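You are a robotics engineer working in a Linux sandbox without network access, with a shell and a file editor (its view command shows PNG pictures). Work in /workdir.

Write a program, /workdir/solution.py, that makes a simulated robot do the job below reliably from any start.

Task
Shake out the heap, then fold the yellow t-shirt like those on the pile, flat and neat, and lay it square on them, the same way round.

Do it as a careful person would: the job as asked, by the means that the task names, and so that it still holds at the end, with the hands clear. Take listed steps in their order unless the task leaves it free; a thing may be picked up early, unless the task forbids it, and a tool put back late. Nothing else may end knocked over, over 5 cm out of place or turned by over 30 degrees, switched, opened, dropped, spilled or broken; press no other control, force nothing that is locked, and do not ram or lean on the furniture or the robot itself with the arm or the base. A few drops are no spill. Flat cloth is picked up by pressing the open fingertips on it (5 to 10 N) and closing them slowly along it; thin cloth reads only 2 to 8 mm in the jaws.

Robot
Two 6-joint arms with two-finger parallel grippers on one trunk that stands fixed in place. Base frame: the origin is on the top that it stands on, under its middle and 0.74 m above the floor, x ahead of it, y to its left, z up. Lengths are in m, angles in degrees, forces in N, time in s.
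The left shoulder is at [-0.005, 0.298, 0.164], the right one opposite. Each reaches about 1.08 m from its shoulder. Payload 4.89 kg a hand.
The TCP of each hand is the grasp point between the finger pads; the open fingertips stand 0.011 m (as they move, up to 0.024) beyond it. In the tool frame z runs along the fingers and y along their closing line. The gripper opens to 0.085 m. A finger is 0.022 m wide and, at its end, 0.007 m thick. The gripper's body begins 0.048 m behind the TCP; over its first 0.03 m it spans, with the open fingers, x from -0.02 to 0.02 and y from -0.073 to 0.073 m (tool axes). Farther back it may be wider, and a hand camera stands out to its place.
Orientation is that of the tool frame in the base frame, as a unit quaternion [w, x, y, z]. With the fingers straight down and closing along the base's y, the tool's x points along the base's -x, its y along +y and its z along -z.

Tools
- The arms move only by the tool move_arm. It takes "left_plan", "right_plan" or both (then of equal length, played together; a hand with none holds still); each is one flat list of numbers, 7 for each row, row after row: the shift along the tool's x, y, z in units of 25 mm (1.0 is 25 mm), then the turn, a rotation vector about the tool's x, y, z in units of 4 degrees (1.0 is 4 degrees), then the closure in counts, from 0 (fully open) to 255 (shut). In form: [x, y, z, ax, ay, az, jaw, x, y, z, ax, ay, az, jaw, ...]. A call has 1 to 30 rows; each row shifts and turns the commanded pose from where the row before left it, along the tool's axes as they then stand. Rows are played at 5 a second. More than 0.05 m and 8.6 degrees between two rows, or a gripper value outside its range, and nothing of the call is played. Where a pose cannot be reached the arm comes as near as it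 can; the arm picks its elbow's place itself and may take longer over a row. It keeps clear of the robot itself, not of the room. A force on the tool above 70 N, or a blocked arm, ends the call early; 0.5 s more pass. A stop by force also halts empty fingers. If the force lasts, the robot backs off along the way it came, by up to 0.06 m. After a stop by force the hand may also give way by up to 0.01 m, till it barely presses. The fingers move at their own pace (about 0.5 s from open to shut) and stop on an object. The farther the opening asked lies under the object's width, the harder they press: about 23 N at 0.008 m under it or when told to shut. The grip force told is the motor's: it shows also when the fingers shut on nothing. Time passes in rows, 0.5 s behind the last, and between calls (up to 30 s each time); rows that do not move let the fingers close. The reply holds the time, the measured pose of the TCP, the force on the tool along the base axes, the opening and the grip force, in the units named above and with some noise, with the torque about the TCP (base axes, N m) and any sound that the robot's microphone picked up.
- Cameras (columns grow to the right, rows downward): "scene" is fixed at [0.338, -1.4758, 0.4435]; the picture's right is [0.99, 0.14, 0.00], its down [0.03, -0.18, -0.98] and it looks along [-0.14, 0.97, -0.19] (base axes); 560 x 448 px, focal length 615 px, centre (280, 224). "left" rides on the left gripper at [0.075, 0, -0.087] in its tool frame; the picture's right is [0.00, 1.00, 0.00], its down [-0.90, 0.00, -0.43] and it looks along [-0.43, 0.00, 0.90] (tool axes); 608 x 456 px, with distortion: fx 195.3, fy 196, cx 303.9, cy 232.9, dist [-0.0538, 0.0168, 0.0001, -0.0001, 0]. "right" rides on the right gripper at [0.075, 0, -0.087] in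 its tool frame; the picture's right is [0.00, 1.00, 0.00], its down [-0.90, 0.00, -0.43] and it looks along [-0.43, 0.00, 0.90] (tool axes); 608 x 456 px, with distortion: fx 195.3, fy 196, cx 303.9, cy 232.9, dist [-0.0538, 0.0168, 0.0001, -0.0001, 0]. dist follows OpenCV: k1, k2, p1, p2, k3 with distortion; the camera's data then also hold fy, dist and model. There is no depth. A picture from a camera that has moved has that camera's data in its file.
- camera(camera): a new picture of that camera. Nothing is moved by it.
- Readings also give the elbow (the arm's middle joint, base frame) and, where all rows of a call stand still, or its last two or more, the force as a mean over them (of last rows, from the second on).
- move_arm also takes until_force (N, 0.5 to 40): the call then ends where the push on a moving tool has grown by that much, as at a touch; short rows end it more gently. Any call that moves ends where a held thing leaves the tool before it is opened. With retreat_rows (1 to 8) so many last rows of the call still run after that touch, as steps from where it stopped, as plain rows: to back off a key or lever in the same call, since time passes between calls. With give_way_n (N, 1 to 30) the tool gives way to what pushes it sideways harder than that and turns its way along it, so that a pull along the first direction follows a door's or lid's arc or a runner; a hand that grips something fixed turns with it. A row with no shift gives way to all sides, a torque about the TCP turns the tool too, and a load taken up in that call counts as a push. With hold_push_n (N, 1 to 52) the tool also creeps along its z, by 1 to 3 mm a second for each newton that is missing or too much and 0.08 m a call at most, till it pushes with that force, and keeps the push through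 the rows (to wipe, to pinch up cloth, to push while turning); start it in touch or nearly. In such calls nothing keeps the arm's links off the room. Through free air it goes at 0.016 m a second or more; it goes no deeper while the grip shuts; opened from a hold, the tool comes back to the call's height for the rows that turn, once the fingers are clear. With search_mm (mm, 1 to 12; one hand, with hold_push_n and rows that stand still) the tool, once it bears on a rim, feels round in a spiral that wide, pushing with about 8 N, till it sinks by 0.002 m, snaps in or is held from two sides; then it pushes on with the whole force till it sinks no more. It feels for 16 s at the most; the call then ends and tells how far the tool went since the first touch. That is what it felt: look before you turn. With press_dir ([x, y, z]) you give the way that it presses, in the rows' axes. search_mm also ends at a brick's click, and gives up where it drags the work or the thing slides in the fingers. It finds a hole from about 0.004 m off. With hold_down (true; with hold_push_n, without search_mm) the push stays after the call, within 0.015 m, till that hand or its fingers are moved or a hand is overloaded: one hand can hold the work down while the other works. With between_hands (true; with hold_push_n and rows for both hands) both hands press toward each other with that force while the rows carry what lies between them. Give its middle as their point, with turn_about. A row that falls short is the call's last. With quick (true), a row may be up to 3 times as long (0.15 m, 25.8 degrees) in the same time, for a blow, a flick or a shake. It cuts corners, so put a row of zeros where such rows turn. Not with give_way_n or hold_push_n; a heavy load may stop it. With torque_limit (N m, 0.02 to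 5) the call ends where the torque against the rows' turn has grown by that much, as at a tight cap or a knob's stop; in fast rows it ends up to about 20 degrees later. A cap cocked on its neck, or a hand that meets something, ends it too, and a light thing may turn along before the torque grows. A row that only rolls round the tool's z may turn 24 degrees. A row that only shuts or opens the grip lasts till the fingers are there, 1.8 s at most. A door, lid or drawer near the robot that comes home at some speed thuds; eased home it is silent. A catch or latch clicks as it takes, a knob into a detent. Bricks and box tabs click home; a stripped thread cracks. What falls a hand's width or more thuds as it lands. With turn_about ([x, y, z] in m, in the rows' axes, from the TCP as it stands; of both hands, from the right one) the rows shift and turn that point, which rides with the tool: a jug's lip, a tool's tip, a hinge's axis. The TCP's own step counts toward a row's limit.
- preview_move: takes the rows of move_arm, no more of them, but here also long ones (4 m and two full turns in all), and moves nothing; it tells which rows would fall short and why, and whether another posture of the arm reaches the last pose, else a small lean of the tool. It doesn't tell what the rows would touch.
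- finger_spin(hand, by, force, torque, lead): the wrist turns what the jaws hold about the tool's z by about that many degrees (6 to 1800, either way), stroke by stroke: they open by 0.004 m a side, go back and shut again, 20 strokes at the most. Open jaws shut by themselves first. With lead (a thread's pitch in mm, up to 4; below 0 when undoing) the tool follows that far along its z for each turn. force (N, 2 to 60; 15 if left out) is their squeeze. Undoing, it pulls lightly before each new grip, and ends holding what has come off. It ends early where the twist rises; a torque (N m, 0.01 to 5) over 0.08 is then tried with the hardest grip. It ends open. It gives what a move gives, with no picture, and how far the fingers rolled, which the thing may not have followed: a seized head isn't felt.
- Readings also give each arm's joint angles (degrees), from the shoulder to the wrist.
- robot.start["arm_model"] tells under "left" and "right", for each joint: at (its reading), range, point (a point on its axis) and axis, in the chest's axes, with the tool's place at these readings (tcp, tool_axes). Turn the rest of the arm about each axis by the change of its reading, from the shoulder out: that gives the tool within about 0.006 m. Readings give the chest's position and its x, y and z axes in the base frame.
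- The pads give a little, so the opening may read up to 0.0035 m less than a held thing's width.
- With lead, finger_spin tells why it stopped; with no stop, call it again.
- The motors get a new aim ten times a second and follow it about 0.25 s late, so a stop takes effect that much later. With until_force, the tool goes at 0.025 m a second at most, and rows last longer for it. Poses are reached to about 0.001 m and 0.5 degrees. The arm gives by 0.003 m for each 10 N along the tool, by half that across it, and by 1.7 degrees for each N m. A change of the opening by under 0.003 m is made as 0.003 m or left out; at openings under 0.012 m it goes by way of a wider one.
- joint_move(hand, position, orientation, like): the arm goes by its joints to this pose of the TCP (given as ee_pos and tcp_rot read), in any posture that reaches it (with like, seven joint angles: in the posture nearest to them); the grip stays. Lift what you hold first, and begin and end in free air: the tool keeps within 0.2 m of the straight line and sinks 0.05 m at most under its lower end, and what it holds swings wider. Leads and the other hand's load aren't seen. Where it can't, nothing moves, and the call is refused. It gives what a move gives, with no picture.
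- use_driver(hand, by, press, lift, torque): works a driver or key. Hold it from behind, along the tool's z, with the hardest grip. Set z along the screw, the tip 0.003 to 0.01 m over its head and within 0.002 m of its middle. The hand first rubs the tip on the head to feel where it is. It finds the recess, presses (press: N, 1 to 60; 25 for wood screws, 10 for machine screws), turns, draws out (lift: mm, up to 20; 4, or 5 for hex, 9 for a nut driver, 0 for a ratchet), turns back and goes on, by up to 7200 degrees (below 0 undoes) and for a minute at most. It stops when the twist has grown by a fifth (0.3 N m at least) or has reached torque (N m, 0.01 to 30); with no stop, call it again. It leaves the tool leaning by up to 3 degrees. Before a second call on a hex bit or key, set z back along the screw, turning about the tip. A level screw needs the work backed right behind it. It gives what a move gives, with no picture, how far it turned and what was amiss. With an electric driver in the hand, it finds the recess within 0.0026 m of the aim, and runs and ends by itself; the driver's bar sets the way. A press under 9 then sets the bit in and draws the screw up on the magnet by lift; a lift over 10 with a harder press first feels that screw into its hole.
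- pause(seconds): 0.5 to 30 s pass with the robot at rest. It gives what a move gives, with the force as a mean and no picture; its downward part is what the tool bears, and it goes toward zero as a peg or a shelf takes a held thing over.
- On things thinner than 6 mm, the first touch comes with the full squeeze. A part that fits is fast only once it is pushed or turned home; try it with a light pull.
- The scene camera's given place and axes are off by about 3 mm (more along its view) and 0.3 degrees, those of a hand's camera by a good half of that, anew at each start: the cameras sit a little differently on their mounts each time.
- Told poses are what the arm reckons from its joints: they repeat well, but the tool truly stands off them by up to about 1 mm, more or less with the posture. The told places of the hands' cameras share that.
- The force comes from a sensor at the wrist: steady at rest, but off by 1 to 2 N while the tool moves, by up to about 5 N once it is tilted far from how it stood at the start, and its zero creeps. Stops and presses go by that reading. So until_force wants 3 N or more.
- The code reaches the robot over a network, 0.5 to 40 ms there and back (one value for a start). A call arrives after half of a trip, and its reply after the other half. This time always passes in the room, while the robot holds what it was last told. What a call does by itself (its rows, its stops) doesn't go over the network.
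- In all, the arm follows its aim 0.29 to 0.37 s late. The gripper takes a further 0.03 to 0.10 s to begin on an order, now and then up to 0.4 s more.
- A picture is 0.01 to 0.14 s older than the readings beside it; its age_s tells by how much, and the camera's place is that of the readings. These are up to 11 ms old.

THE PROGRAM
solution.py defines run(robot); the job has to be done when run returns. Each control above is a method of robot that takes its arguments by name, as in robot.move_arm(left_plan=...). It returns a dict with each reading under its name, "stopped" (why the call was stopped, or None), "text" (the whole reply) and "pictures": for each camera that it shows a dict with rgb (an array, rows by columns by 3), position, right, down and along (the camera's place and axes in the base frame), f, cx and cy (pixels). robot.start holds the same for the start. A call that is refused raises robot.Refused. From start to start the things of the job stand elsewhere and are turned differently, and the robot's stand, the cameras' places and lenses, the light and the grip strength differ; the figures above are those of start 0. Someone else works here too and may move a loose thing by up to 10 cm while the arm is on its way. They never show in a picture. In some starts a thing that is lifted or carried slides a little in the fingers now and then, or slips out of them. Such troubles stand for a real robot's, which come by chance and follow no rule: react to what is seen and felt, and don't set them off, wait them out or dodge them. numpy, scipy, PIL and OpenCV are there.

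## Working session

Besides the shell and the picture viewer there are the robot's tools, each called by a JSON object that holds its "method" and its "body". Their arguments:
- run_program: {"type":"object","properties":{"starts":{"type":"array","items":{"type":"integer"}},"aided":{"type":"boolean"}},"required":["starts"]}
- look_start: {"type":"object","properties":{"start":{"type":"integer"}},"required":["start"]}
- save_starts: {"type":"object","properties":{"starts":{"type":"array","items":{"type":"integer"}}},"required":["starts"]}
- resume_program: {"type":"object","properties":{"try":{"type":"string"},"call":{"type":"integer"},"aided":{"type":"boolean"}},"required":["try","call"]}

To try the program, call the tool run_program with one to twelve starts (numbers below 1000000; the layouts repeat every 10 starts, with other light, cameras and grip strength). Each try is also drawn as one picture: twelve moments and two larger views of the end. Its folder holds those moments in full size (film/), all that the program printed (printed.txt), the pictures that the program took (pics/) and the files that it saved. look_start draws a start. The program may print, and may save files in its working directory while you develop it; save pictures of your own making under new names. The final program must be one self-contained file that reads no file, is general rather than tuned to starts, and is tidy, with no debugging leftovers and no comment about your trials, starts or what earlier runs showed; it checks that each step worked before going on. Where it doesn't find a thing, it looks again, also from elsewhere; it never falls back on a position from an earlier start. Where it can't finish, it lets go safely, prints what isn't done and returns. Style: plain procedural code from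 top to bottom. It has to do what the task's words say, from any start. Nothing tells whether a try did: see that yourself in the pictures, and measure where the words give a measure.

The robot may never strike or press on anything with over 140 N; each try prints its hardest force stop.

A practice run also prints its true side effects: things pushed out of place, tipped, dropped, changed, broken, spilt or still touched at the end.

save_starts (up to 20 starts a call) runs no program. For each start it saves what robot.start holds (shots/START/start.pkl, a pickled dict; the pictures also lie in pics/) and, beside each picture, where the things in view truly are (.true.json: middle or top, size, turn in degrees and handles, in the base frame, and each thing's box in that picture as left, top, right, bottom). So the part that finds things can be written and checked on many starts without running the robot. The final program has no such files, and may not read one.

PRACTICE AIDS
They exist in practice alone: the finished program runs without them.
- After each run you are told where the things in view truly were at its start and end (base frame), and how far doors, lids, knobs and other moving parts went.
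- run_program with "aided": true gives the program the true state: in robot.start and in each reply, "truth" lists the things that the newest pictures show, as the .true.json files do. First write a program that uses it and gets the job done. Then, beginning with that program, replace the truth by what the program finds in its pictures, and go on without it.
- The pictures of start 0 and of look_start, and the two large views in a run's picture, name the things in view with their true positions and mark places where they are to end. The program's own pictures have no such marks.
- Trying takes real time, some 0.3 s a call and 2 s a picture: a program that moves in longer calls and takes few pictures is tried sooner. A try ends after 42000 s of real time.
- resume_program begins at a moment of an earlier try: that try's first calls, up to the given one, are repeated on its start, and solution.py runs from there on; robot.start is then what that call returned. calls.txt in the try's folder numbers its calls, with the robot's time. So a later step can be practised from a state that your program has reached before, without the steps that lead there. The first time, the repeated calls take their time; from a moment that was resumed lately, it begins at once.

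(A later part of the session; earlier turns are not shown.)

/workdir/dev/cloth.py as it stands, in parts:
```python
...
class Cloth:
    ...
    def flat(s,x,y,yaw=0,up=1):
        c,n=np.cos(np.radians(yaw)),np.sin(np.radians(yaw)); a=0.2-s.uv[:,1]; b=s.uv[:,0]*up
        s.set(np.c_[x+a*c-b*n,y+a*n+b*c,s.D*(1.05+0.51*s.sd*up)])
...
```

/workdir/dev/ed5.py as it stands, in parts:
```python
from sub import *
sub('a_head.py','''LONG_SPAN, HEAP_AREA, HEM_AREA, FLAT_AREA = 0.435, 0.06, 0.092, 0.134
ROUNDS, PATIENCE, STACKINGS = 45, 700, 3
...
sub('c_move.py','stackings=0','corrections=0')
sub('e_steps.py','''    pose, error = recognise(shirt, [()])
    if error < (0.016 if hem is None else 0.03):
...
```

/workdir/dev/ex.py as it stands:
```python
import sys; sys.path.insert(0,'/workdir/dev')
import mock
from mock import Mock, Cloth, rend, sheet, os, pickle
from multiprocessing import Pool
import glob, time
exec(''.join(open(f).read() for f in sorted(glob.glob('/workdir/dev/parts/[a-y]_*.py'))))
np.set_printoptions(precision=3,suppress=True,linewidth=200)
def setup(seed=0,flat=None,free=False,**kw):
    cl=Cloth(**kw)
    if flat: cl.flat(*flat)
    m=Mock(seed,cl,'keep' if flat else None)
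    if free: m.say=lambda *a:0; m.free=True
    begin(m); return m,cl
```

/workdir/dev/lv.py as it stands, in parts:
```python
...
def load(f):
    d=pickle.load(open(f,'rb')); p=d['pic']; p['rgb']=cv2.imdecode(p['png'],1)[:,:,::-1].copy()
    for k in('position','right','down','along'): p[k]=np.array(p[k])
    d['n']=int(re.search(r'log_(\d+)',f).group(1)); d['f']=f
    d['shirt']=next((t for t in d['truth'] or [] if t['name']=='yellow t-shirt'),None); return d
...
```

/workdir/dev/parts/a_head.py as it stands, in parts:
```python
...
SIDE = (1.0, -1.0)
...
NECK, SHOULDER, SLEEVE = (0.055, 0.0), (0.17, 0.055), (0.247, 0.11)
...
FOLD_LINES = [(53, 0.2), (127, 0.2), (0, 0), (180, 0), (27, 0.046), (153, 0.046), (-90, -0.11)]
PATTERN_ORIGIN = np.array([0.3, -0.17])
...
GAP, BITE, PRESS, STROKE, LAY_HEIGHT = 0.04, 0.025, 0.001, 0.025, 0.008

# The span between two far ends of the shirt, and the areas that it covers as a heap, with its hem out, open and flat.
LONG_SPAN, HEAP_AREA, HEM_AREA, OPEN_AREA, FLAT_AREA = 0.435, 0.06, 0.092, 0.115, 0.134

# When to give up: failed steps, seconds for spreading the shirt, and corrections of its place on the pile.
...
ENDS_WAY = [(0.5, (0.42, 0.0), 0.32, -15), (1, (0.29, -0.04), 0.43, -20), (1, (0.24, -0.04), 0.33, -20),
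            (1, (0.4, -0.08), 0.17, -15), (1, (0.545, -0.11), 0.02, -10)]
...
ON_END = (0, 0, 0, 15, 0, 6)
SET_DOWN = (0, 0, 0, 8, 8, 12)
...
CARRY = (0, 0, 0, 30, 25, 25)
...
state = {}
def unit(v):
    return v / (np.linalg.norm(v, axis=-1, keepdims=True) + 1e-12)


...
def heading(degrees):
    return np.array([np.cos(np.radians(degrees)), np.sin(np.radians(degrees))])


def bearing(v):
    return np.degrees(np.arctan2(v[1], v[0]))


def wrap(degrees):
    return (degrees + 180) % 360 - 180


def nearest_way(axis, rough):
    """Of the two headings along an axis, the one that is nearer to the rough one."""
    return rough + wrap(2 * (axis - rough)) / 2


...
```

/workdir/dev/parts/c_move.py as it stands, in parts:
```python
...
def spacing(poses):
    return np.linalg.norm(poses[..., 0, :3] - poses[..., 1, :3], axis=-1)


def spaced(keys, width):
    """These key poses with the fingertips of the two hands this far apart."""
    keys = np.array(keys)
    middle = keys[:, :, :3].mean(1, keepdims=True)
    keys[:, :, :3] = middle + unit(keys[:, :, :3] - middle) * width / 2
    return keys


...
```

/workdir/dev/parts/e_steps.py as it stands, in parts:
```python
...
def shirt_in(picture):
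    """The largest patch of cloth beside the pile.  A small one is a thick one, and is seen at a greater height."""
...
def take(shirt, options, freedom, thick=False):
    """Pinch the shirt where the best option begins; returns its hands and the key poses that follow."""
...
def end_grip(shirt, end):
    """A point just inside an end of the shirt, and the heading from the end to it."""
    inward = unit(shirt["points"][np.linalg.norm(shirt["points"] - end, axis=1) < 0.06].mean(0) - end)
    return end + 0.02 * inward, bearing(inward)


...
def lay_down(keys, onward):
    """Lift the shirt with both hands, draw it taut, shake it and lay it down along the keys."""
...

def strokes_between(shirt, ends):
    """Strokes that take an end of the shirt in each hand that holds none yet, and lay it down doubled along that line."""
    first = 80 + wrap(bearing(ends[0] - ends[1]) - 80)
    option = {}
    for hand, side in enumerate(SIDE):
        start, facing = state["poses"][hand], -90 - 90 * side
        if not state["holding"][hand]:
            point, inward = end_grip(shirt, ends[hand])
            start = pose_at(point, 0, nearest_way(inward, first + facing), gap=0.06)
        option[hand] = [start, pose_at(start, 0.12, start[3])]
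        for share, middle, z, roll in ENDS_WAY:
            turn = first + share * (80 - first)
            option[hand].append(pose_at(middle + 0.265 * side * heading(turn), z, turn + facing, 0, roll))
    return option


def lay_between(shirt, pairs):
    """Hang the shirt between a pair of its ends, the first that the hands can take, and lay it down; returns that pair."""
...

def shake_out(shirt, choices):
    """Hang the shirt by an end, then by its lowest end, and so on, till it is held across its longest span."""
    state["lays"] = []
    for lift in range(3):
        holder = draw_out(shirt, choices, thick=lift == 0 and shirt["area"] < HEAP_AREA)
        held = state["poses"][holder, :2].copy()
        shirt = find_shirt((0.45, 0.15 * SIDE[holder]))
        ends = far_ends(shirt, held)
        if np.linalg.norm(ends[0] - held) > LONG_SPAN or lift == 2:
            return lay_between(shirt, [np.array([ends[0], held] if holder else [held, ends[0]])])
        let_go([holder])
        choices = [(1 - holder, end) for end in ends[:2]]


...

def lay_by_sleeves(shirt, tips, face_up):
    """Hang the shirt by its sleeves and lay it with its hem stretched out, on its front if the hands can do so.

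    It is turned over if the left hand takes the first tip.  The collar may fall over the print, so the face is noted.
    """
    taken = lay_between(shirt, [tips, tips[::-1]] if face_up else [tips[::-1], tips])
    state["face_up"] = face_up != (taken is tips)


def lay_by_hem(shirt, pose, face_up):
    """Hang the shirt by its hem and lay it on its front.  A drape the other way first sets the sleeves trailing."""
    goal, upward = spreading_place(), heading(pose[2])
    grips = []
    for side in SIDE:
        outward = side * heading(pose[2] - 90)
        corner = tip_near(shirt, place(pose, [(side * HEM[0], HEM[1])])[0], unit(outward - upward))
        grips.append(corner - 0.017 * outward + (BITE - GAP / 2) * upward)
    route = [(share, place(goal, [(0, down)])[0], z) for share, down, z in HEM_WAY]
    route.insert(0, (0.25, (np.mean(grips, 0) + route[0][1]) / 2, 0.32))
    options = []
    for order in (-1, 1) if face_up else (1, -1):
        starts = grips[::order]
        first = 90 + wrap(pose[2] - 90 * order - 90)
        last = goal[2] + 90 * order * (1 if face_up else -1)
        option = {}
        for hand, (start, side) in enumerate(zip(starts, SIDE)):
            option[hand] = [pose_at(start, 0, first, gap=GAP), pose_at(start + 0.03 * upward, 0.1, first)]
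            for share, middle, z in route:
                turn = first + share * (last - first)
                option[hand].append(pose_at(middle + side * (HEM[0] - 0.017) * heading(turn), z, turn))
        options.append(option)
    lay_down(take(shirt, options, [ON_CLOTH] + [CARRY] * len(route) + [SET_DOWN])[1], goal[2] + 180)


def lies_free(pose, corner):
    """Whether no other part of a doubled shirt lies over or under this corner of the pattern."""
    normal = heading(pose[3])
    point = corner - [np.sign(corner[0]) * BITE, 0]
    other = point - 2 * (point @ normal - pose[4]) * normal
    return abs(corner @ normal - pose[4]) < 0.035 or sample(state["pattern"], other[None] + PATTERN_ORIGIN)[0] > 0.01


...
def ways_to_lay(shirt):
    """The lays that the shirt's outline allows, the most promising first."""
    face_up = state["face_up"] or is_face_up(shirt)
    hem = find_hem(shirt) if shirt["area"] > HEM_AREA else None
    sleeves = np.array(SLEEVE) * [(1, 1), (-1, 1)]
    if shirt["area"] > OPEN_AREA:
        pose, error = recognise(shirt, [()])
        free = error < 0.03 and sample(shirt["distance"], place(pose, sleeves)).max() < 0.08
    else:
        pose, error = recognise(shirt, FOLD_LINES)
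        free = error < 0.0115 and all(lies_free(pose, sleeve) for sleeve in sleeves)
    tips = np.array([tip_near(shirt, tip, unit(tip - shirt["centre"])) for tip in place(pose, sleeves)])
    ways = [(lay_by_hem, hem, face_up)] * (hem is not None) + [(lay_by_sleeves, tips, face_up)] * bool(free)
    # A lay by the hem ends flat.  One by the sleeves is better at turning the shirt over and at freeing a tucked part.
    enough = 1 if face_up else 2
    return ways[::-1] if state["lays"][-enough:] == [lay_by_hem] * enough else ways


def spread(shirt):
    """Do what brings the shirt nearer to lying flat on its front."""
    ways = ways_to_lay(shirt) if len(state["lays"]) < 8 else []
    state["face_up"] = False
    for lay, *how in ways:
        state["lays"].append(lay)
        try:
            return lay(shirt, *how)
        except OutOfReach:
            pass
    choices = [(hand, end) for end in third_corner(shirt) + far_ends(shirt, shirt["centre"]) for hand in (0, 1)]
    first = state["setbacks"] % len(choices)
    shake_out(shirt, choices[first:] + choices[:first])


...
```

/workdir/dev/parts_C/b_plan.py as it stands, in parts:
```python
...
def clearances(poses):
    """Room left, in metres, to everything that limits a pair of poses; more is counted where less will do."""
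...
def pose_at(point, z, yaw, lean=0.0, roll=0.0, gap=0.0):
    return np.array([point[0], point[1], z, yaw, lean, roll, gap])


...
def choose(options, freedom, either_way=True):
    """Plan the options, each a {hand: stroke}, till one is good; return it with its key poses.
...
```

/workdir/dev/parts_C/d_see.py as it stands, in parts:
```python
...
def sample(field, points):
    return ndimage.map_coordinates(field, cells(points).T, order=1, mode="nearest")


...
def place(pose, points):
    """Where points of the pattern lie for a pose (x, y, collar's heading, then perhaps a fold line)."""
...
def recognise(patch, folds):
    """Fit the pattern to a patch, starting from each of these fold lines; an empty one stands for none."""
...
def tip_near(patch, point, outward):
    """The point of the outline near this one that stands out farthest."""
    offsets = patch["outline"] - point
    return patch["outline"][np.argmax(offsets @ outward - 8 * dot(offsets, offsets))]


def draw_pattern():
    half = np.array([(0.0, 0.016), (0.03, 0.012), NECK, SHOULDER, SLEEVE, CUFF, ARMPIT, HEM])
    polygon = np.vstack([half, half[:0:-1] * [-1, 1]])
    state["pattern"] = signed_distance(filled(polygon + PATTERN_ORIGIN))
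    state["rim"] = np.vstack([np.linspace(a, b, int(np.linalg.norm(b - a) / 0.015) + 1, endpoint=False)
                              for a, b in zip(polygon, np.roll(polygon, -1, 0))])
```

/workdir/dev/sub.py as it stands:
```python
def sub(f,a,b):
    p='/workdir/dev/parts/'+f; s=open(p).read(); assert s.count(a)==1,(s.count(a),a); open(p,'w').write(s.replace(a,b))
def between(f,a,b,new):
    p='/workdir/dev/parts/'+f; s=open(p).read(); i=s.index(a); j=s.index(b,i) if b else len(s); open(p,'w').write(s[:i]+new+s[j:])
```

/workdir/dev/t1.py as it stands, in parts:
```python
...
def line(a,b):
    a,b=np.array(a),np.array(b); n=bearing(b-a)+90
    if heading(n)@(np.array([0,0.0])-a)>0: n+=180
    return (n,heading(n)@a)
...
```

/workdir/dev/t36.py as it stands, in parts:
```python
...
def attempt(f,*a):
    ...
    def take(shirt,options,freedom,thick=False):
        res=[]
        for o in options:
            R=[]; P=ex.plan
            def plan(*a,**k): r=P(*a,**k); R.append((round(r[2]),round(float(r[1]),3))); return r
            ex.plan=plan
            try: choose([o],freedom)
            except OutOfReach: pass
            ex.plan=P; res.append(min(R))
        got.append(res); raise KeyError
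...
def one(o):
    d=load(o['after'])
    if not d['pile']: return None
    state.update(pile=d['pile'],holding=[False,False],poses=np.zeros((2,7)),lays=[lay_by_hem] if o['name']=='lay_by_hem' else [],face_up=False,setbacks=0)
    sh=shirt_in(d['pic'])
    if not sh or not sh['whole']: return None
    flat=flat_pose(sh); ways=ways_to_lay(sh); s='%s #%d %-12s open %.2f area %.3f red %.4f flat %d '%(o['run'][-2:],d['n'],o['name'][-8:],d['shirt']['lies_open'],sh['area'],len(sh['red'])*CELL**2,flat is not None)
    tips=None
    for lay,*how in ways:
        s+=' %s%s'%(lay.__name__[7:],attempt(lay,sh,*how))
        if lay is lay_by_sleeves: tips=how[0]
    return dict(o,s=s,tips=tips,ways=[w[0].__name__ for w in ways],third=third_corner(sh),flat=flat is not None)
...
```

View /tmp/a.png

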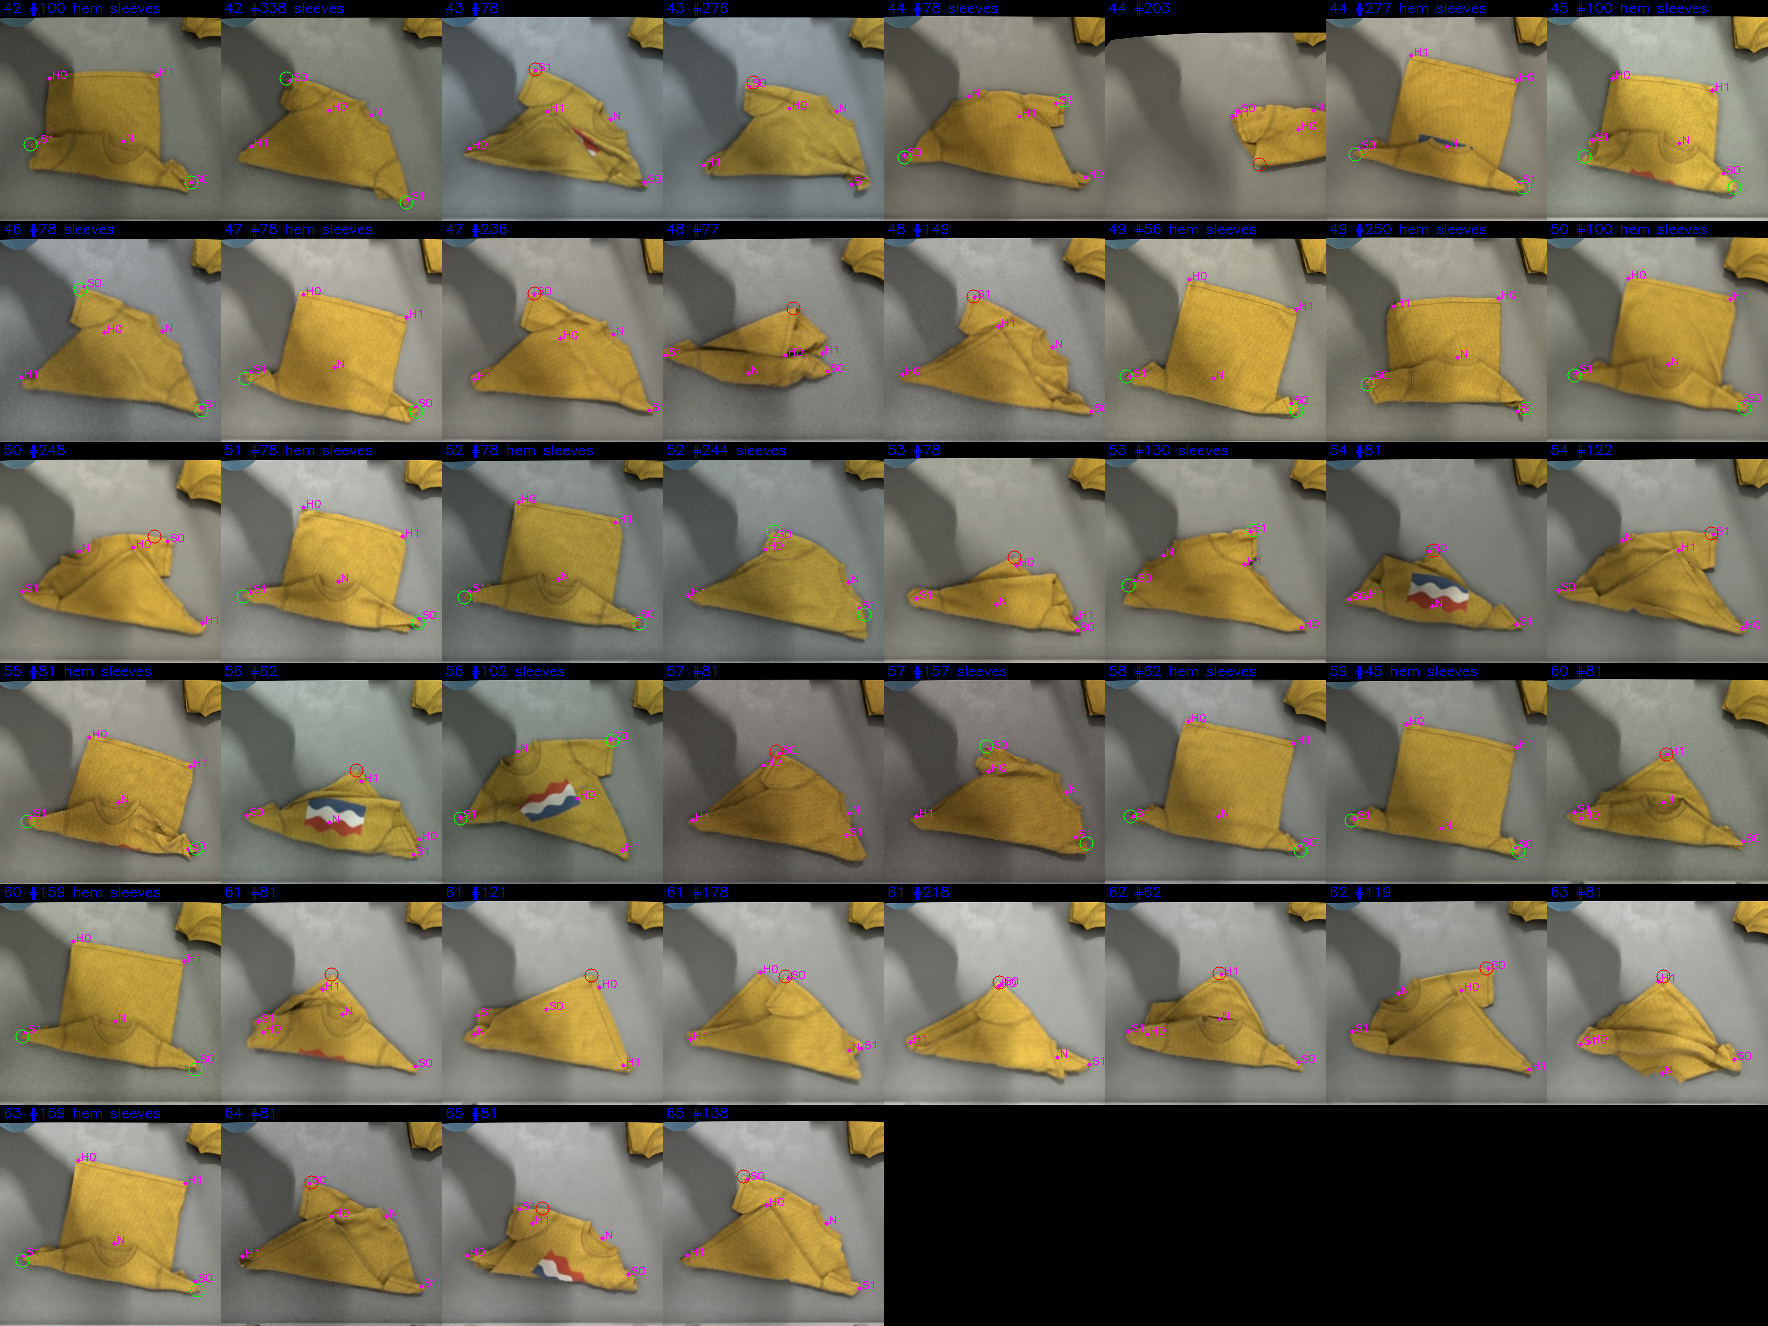

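```bash
cd /workdir/dev; cat > t37.py <<'EOF'
from lv import *
import ex
from ex import *
draw_pattern()
L=pickle.load(open('/tmp/lays.pkl','rb'))
def one(o):
    d=load(o['after']); state.update(pile=d['pile']); sh=shirt_in(d['pic'])
    if not sh or not sh['whole'] or sh['area']>0.096: return None
    p,e=recognise(sh,FOLD_LINES); n=heading(p[3]); sl=np.array(SLEEVE)*[(1,1),(-1,1)]; s='%s #%d area %.3f err %4.1f fold %4.0f %.3f'%(o['run'][-2:],d['n'],sh['area'],e*1e3,p[3],p[4])
    tips=np.array([tip_near(sh,t,unit(t-sh['centre'])) for t in place(p,sl)]); true=np.array(d['shirt']['own_corners'])[2:,:2]
    for c,t in zip(sl,tips):
        pt=c-[np.sign(c[0])*BITE,0]; other=pt-2*(pt@n-p[4])*n
        s+=' | off %4.0f cover %4.0f true %3.0f'%(1e3*(c@n-p[4]),1e3*sample(state['pattern'],other[None]+PATTERN_ORIGIN)[0],1e3*np.linalg.norm(true-t,axis=1).min())
    return s
if __name__=='__main__':
    for s in Pool(2).map(one,[o for o in L if o['name']=='spread_between_ends']):
        if s: print(s)
EOF
python t37.py
```

```text
42 #338 area 0.090 err  5.5 fold   56 0.215 | off   15 cover  -14 true   9 | off -263 cover   96 true  13
43 #78 area 0.087 err  3.7 fold   47 0.192 | off   57 cover    2 true   7 | off -279 cover   69 true  11
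43 #276 area 0.081 err  8.7 fold   50 0.197 | off   45 cover    1 true  49 | off -269 cover   76 true  11
44 #78 area 0.085 err  7.0 fold  126 0.199 | off -255 cover   74 true  21 | off   35 cover   -1 true   4
44 #203 area 0.053 err 24.8 fold    1 0.007 | off  242 cover  -14 true 170 | off -252 cover   -7 true 178
45 #100 area 0.096 err  6.6 fold  -83 -0.140 | off   61 cover   49 true  52 | off    1 cover  -14 true  50
46 #78 area 0.093 err  3.4 fold   49 0.211 | off   34 cover   -6 true   7 | off -290 cover   98 true  14
47 #236 area 0.089 err  4.5 fold   50 0.200 | off   44 cover   -1 true  10 | off -275 cover   81 true  13
48 #77 area 0.061 err 18.3 fold   -0 -0.001 | off  248 cover  -15 true 201 | off -246 cover  -13 true 201
48 #149 area 0.086 err  6.0 fold   48 0.191 | off   55 cover    3 true   4 | off -273 cover   69 true   9
50 #248 area 0.083 err  4.9 fold  129 0.191 | off -263 cover   66 true  10 | off   51 cover    3 true   5
52 #244 area 0.079 err  6.8 fold   42 0.158 | off  100 cover   17 true  21 | off -268 cover   18 true  19
53 #78 area 0.052 err 27.2 fold -108 -0.201 | off   22 cover   25 true  22 | off  171 cover   -3 true  44
53 #130 area 0.082 err  5.5 fold  136 0.167 | off -267 cover   33 true  10 | off   87 cover   16 true  20
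54 #81 area 0.054 err 24.4 fold   58 0.169 | off   56 cover   18 true   7 | off -207 cover   13 true 119
54 #122 area 0.084 err  6.1 fold  129 0.195 | off -266 cover   72 true  10 | off   46 cover    1 true   3
56 #62 area 0.065 err 15.9 fold  121 0.170 | off -204 cover   12 true 112 | off   51 cover   15 true   6
56 #102 area 0.094 err  6.0 fold  131 0.214 | off -294 cover  102 true   7 | off   32 cover   -7 true   4
57 #81 area 0.079 err  8.5 fold   40 0.145 | off  115 cover   18 true  43 | off -265 cover    0 true  11
57 #157 area 0.083 err  5.8 fold   45 0.171 | off   82 cover   13 true  34 | off -270 cover   39 true  11
60 #81 area 0.062 err 18.8 fold   45 0.150 | off  102 cover   27 true  11 | off -247 cover    9 true 277
61 #81 area 0.063 err 16.6 fold  -54 -0.163 | off  217 cover   14 true 116 | off  -70 cover   26 true   2
61 #121 area 0.073 err 10.5 fold  137 0.141 | off -245 cover   -3 true 162 | off  113 cover   30 true   9
61 #178 area 0.078 err  7.1 fold   42 0.145 | off  111 cover   24 true   8 | off -254 cover    2 true  82
61 #218 area 0.065 err 16.3 fold   43 0.144 | off  111 cover   27 true   8 | off -248 cover    1 true  11
62 #62 area 0.068 err 14.0 fold  139 0.149 | off -264 cover    5 true 297 | off  110 cover   20 true   9
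62 #119 area 0.084 err  3.7 fold  132 0.187 | off -272 cover   63 true  12 | off   60 cover    5 true   8
63 #81 area 0.071 err 14.5 fold   48 0.148 | off   99 cover   34 true  21 | off -231 cover    4 true 218
64 #81 area 0.086 err  5.5 fold   49 0.189 | off   57 cover    5 true   5 | off -268 cover   64 true  10
65 #81 area 0.061 err 18.9 fold   54 0.174 | off   60 cover   16 true  38 | off -231 cover   35 true  21
65 #138 area 0.087 err  3.9 fold   49 0.199 | off   46 cover   -1 true   8 | off -277 cover   80 true  14
```

```bash
cd /workdir/dev; cat > ed6.py <<'EOF'
from sub import *
between('e_steps.py','def strokes_between','def shake_out','''def lay_between(shirt, ends):
    """Take an end of the shirt in each hand that holds none yet, and lay it down doubled along that line."""
    first, apart = 80 + wrap(bearing(ends[0] - ends[1]) - 80), np.linalg.norm(ends[0] - ends[1])
    option = {}
    for hand, side in enumerate(SIDE):
        start, facing = state["poses"][hand], -90 - 90 * side
        if not state["holding"][hand]:
            point, inward = end_grip(shirt, ends[hand])
            start = pose_at(point, 0, nearest_way(inward, first + facing), gap=0.06)
        option[hand] = [start, pose_at(start, 0.12, start[3])]
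        for share, middle, z, roll in ENDS_WAY:
            turn, span = first + share * (80 - first), LONGEST_SPAN if share == 1 else apart - 0.03
            option[hand].append(pose_at(middle + side * span / 2 * heading(turn), z, turn + facing, 0, roll))
    lay_down(take(shirt, [option], [ON_END] + [CARRY] * len(ENDS_WAY) + [SET_DOWN])[1], None)


''')
sub('e_steps.py','return lay_between(shirt, [np.array([ends[0], held] if holder else [held, ends[0]])])','return lay_between(shirt, (ends[0], held) if holder else (held, ends[0]))')
between('e_steps.py','def lay_by_sleeves','def lay_by_hem','''def lay_by_sleeves(shirt, tips, face_up, turn_over):
    """Hang the shirt by its sleeves and lay it with its hem stretched out.

    The collar may fall over the print, so the face that is up is noted.
    """
    lay_between(shirt, tips if turn_over else tips[::-1])
    state["face_up"] = face_up != turn_over


''')
between('e_steps.py','    ways = [(lay_by_hem, hem','def spread(','''    by_hem = [] if hem is None else [(lay_by_hem, hem, face_up)]
    by_sleeves = [(lay_by_sleeves, tips, face_up, turn_over) for turn_over in (face_up, not face_up) if free]
    # A lay by the hem ends flat.  One by the sleeves is better at turning the shirt over and at freeing a tucked part.
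    enough = 1 if face_up else 2
    return by_sleeves + by_hem if state["lays"][-enough:] == [lay_by_hem] * enough else by_hem + by_sleeves


''')
sub('e_steps.py','''    """Whether no other part of a doubled shirt lies over or under this corner of the pattern."""''','''    """Whether this corner of a doubled shirt lies at the fold's end, or with no other part over or under it."""''')
sub('e_steps.py','pose[4]) < 0.035 or','pose[4]) < 0.12 or')
sub('a_head.py','''# The span between two far ends of the shirt, and the areas that it covers as a heap, with its hem out, open and flat.
LONG_SPAN, HEAP_AREA, HEM_AREA, OPEN_AREA, FLAT_AREA = 0.435, 0.06, 0.092, 0.115, 0.134
''','''# The spans between two far ends of the shirt, and the areas that it covers as a heap, with its hem out, open and flat.
LONG_SPAN, LONGEST_SPAN = 0.435, 0.53
HEAP_AREA, HEM_AREA, OPEN_AREA, FLAT_AREA = 0.06, 0.092, 0.115, 0.134
''')
sub('e_steps.py','len(state["lays"]) < 8','len(state["lays"]) < 9')
EOF
python ed6.py
python - <<'EOF'
s=open('t36.py').read()
s=s.replace("""            try: choose([o],freedom)
            except OutOfReach: pass
            ex.plan=P; res.append(min(R))""","""            true=None
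            try:
                k=choose([o],freedom)[1]; k=np.concatenate([k[:1],spaced(k[1:4],spacing(k[0]))]); k[1:,:,6]=0
                true=round(float(min(clearances(np.linspace(a,b,12)).min() for a,b in zip(k,k[1:]))),3)
            except OutOfReach: pass
            ex.plan=P; res.append(min(R)+(true,))""")
s=s.replace("""    for lay,*how in ways:
""","""    for lay,*how in ways:
        if ways[0][0] is lay_by_hem and o['name']=='spread_between_ends' or lay is lay_by_hem and o['name']!='spread_between_ends': continue
""")
open('t36.py','w').write(s)
EOF
time python t36.py spread_between_ends | grep sleeves
```

```text
42 #338 een_ends     open 0.60 area 0.090 red 0.0000 flat 0  sleeves[(153, 0.019, None)] sleeves[(3, 0.033, 0.033)]
43 #78 een_ends     open 0.59 area 0.087 red 0.0012 flat 0  sleeves[(1, 0.035, 0.054)] sleeves[(2, 0.034, 0.034)]
43 #276 een_ends     open 0.54 area 0.081 red 0.0000 flat 0  sleeves[(3, 0.034, 0.034)] sleeves[(1, 0.035, 0.064)]
44 #78 een_ends     open 0.58 area 0.085 red 0.0000 flat 0  sleeves[(3320, -0.049, None)] sleeves[(1, 0.035, 0.06)]
46 #78 een_ends     open 0.63 area 0.093 red 0.0000 flat 0  sleeves[(3, 0.034, 0.034)] sleeves[(0, 0.035, 0.035)]
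47 #236 een_ends     open 0.59 area 0.089 red 0.0000 flat 0  sleeves[(5, 0.034, 0.033)] sleeves[(1, 0.035, 0.035)]
48 #149 een_ends     open 0.58 area 0.086 red 0.0000 flat 0  sleeves[(3, 0.033, 0.033)] sleeves[(1, 0.034, 0.034)]
50 #248 een_ends     open 0.55 area 0.083 red 0.0000 flat 0  sleeves[(2320, -0.053, None)] sleeves[(1, 0.035, 0.069)]
52 #244 een_ends     open 0.53 area 0.079 red 0.0000 flat 0  sleeves[(6, 0.034, 0.034)] sleeves[(1, 0.035, 0.068)]
53 #130 een_ends     open 0.55 area 0.082 red 0.0000 flat 0  sleeves[(17, 0.032, 0.032)] sleeves[(1, 0.035, 0.085)]
54 #122 een_ends     open 0.56 area 0.084 red 0.0000 flat 0  sleeves[(4047, -0.051, None)] sleeves[(1, 0.035, 0.061)]
56 #102 een_ends     open 0.63 area 0.094 red 0.0026 flat 0  sleeves[(1, 0.035, 0.059)] sleeves[(33, 0.032, 0.032)]
57 #157 een_ends     open 0.54 area 0.083 red 0.0000 flat 0  sleeves[(2, 0.035, 0.035)] sleeves[(1, 0.035, 0.054)]
62 #119 een_ends     open 0.56 area 0.084 red 0.0000 flat 0  sleeves[(23, 0.033, 0.033)] sleeves[(1, 0.035, 0.07)]
64 #81 een_ends     open 0.57 area 0.086 red 0.0000 flat 0  sleeves[(27, 0.026, 0.026)] sleeves[(0, 0.035, 0.035)]
65 #138 een_ends     open 0.58 area 0.087 red 0.0000 flat 0  sleeves[(6, 0.033, 0.034)] sleeves[(1, 0.035, 0.05)]
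real	1m26.066s
user	2m37.399s
sys	0m1.142s
```

```bash
cd /workdir/dev; time python t36.py lay_by_hem
```

```text
42 #126 y_by_hem     open 0.92 area 0.140 red 0.0000 flat 1  sleeves[(1, 0.034, 0.036)] sleeves[(1, 0.035, 0.063)]
42 #174 y_by_hem     open 0.90 area 0.137 red 0.0000 flat 0  sleeves[(1, 0.037, 0.042)] sleeves[(1, 0.035, 0.061)]
42 #222 y_by_hem     open 0.93 area 0.142 red 0.0000 flat 1  sleeves[(1, 0.035, 0.036)] sleeves[(1, 0.035, 0.056)]
43 #332 y_by_hem     open 0.93 area 0.140 red 0.0000 flat 0  sleeves[(1, 0.038, 0.046)] sleeves[(1, 0.035, 0.06)]
44 #303 y_by_hem     open 0.95 area 0.144 red 0.0036 flat 0  sleeves[(1, 0.035, 0.058)] sleeves[(1, 0.035, 0.035)]
44 #329 y_by_hem     open 0.93 area 0.140 red 0.0000 flat 1  sleeves[(1, 0.035, 0.037)] sleeves[(1, 0.035, 0.046)]
45 #134 y_by_hem     open 0.91 area 0.139 red 0.0000 flat 1  sleeves[(1, 0.033, 0.035)] sleeves[(1, 0.035, 0.071)]
46 #134 y_by_hem     open 0.90 area 0.135 red 0.0000 flat 0  sleeves[(1, 0.034, 0.035)] sleeves[(1, 0.035, 0.057)]
46 #182 y_by_hem     open 0.86 area 0.130 red 0.0000 flat 0  sleeves[(1, 0.035, 0.035)] sleeves[(1, 0.035, 0.068)]
47 #104 y_by_hem     open 0.91 area 0.138 red 0.0000 flat 0  sleeves[(1, 0.034, 0.037)] sleeves[(1, 0.035, 0.052)]
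47 #322 y_by_hem     open 0.87 area 0.133 red 0.0000 flat 0  sleeves[(1, 0.035, 0.035)] sleeves[(1, 0.035, 0.067)]
48 #213 y_by_hem     open 0.94 area 0.144 red 0.0000 flat 1  sleeves[(1, 0.036, 0.038)] sleeves[(1, 0.035, 0.039)]
49 #82 y_by_hem     open 0.94 area 0.142 red 0.0000 flat 1  sleeves[(1, 0.04, 0.044)] sleeves[(1, 0.035, 0.043)]
49 #130 y_by_hem     open 0.96 area 0.147 red 0.0000 flat 1  sleeves[(2, 0.033, 0.037)] sleeves[(1, 0.035, 0.035)]
49 #276 y_by_hem     open 0.94 area 0.143 red 0.0035 flat 0  sleeves[(1, 0.035, 0.035)] sleeves[(0, 0.035, 0.035)]
49 #302 y_by_hem     open 0.92 area 0.139 red 0.0000 flat 1  sleeves[(1, 0.034, 0.038)] sleeves[(1, 0.035, 0.06)]
49 #350 y_by_hem     open 0.93 area 0.142 red 0.0000 flat 0  sleeves[(2, 0.034, 0.039)] sleeves[(1, 0.035, 0.051)]
50 #126 y_by_hem     open 0.92 area 0.139 red 0.0000 flat 0  sleeves[(2, 0.034, 0.04)] sleeves[(1, 0.035, 0.058)]
50 #304 y_by_hem     open 0.92 area 0.138 red 0.0000 flat 0  sleeves[(2, 0.035, 0.039)] sleeves[(1, 0.035, 0.069)]
50 #352 y_by_hem     open 0.87 area 0.132 red 0.0000 flat 0 
50 #378 y_by_hem     open 0.90 area 0.135 red 0.0000 flat 0  sleeves[(1, 0.035, 0.035)] sleeves[(1, 0.035, 0.06)]
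51 #112 y_by_hem     open 0.92 area 0.139 red 0.0000 flat 1  sleeves[(1, 0.035, 0.035)] sleeves[(1, 0.035, 0.056)]
52 #112 y_by_hem     open 0.94 area 0.141 red 0.0000 flat 0  sleeves[(1, 0.035, 0.042)] sleeves[(1, 0.035, 0.047)]
52 #300 y_by_hem     open 0.95 area 0.142 red 0.0000 flat 1  sleeves[(1, 0.041, 0.041)] sleeves[(1, 0.035, 0.04)]
53 #188 y_by_hem     open 0.86 area 0.124 red 0.0000 flat 0  sleeves[(51, 0.028, 0.028)] sleeves[(31, 0.033, 0.033)]
54 #167 y_by_hem     open 0.87 area 0.132 red 0.0000 flat 0  sleeves[(1, 0.035, 0.035)] sleeves[(1, 0.035, 0.062)]
55 #102 y_by_hem     open 0.92 area 0.141 red 0.0000 flat 1  sleeves[(1, 0.033, 0.035)] sleeves[(1, 0.035, 0.061)]
56 #189 y_by_hem     open 0.94 area 0.142 red 0.0000 flat 0  sleeves[(1, 0.035, 0.038)] sleeves[(1, 0.035, 0.044)]
56 #216 y_by_hem     open 0.94 area 0.142 red 0.0000 flat 0  sleeves[(1, 0.035, 0.035)] sleeves[(1, 0.035, 0.057)]
57 #202 y_by_hem     open 0.81 area 0.124 red 0.0000 flat 0 
58 #83 y_by_hem     open 0.79 area 0.120 red 0.0000 flat 0  sleeves[(2, 0.035, 0.036)] sleeves[(1, 0.035, 0.054)]
58 #104 y_by_hem     open 0.94 area 0.141 red 0.0000 flat 1  sleeves[(1, 0.035, 0.035)] sleeves[(1, 0.035, 0.04)]
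58 #143 y_by_hem     open 0.94 area 0.142 red 0.0000 flat 1  sleeves[(1, 0.035, 0.036)] sleeves[(1, 0.035, 0.044)]
59 #66 y_by_hem     open 0.93 area 0.142 red 0.0000 flat 1  sleeves[(1, 0.035, 0.035)] sleeves[(1, 0.035, 0.054)]
60 #102 y_by_hem     open 0.45 area 0.066 red 0.0000 flat 0 
60 #180 y_by_hem     open 0.91 area 0.136 red 0.0000 flat 1  sleeves[(2, 0.035, 0.054)] sleeves[(1, 0.035, 0.069)]
62 #164 y_by_hem     open 0.91 area 0.138 red 0.0035 flat 0  sleeves[(1, 0.035, 0.072)] sleeves[(2, 0.035, 0.04)]
62 #203 y_by_hem     open 0.85 area 0.130 red 0.0000 flat 0  sleeves[(1, 0.035, 0.035)] sleeves[(1, 0.035, 0.071)]
63 #102 y_by_hem     open 0.56 area 0.084 red 0.0000 flat 0 
63 #180 y_by_hem     open 0.90 area 0.137 red 0.0000 flat 1  sleeves[(1, 0.035, 0.035)] sleeves[(1, 0.035, 0.071)]
64 #150 y_by_hem     open 0.91 area 0.136 red 0.0000 flat 1  sleeves[(2, 0.035, 0.04)] sleeves[(1, 0.034, 0.068)]
65 #213 y_by_hem     open 0.80 area 0.120 red 0.0000 flat 0 
real	1m29.167s
user	2m24.349s
sys	0m0.995s
```

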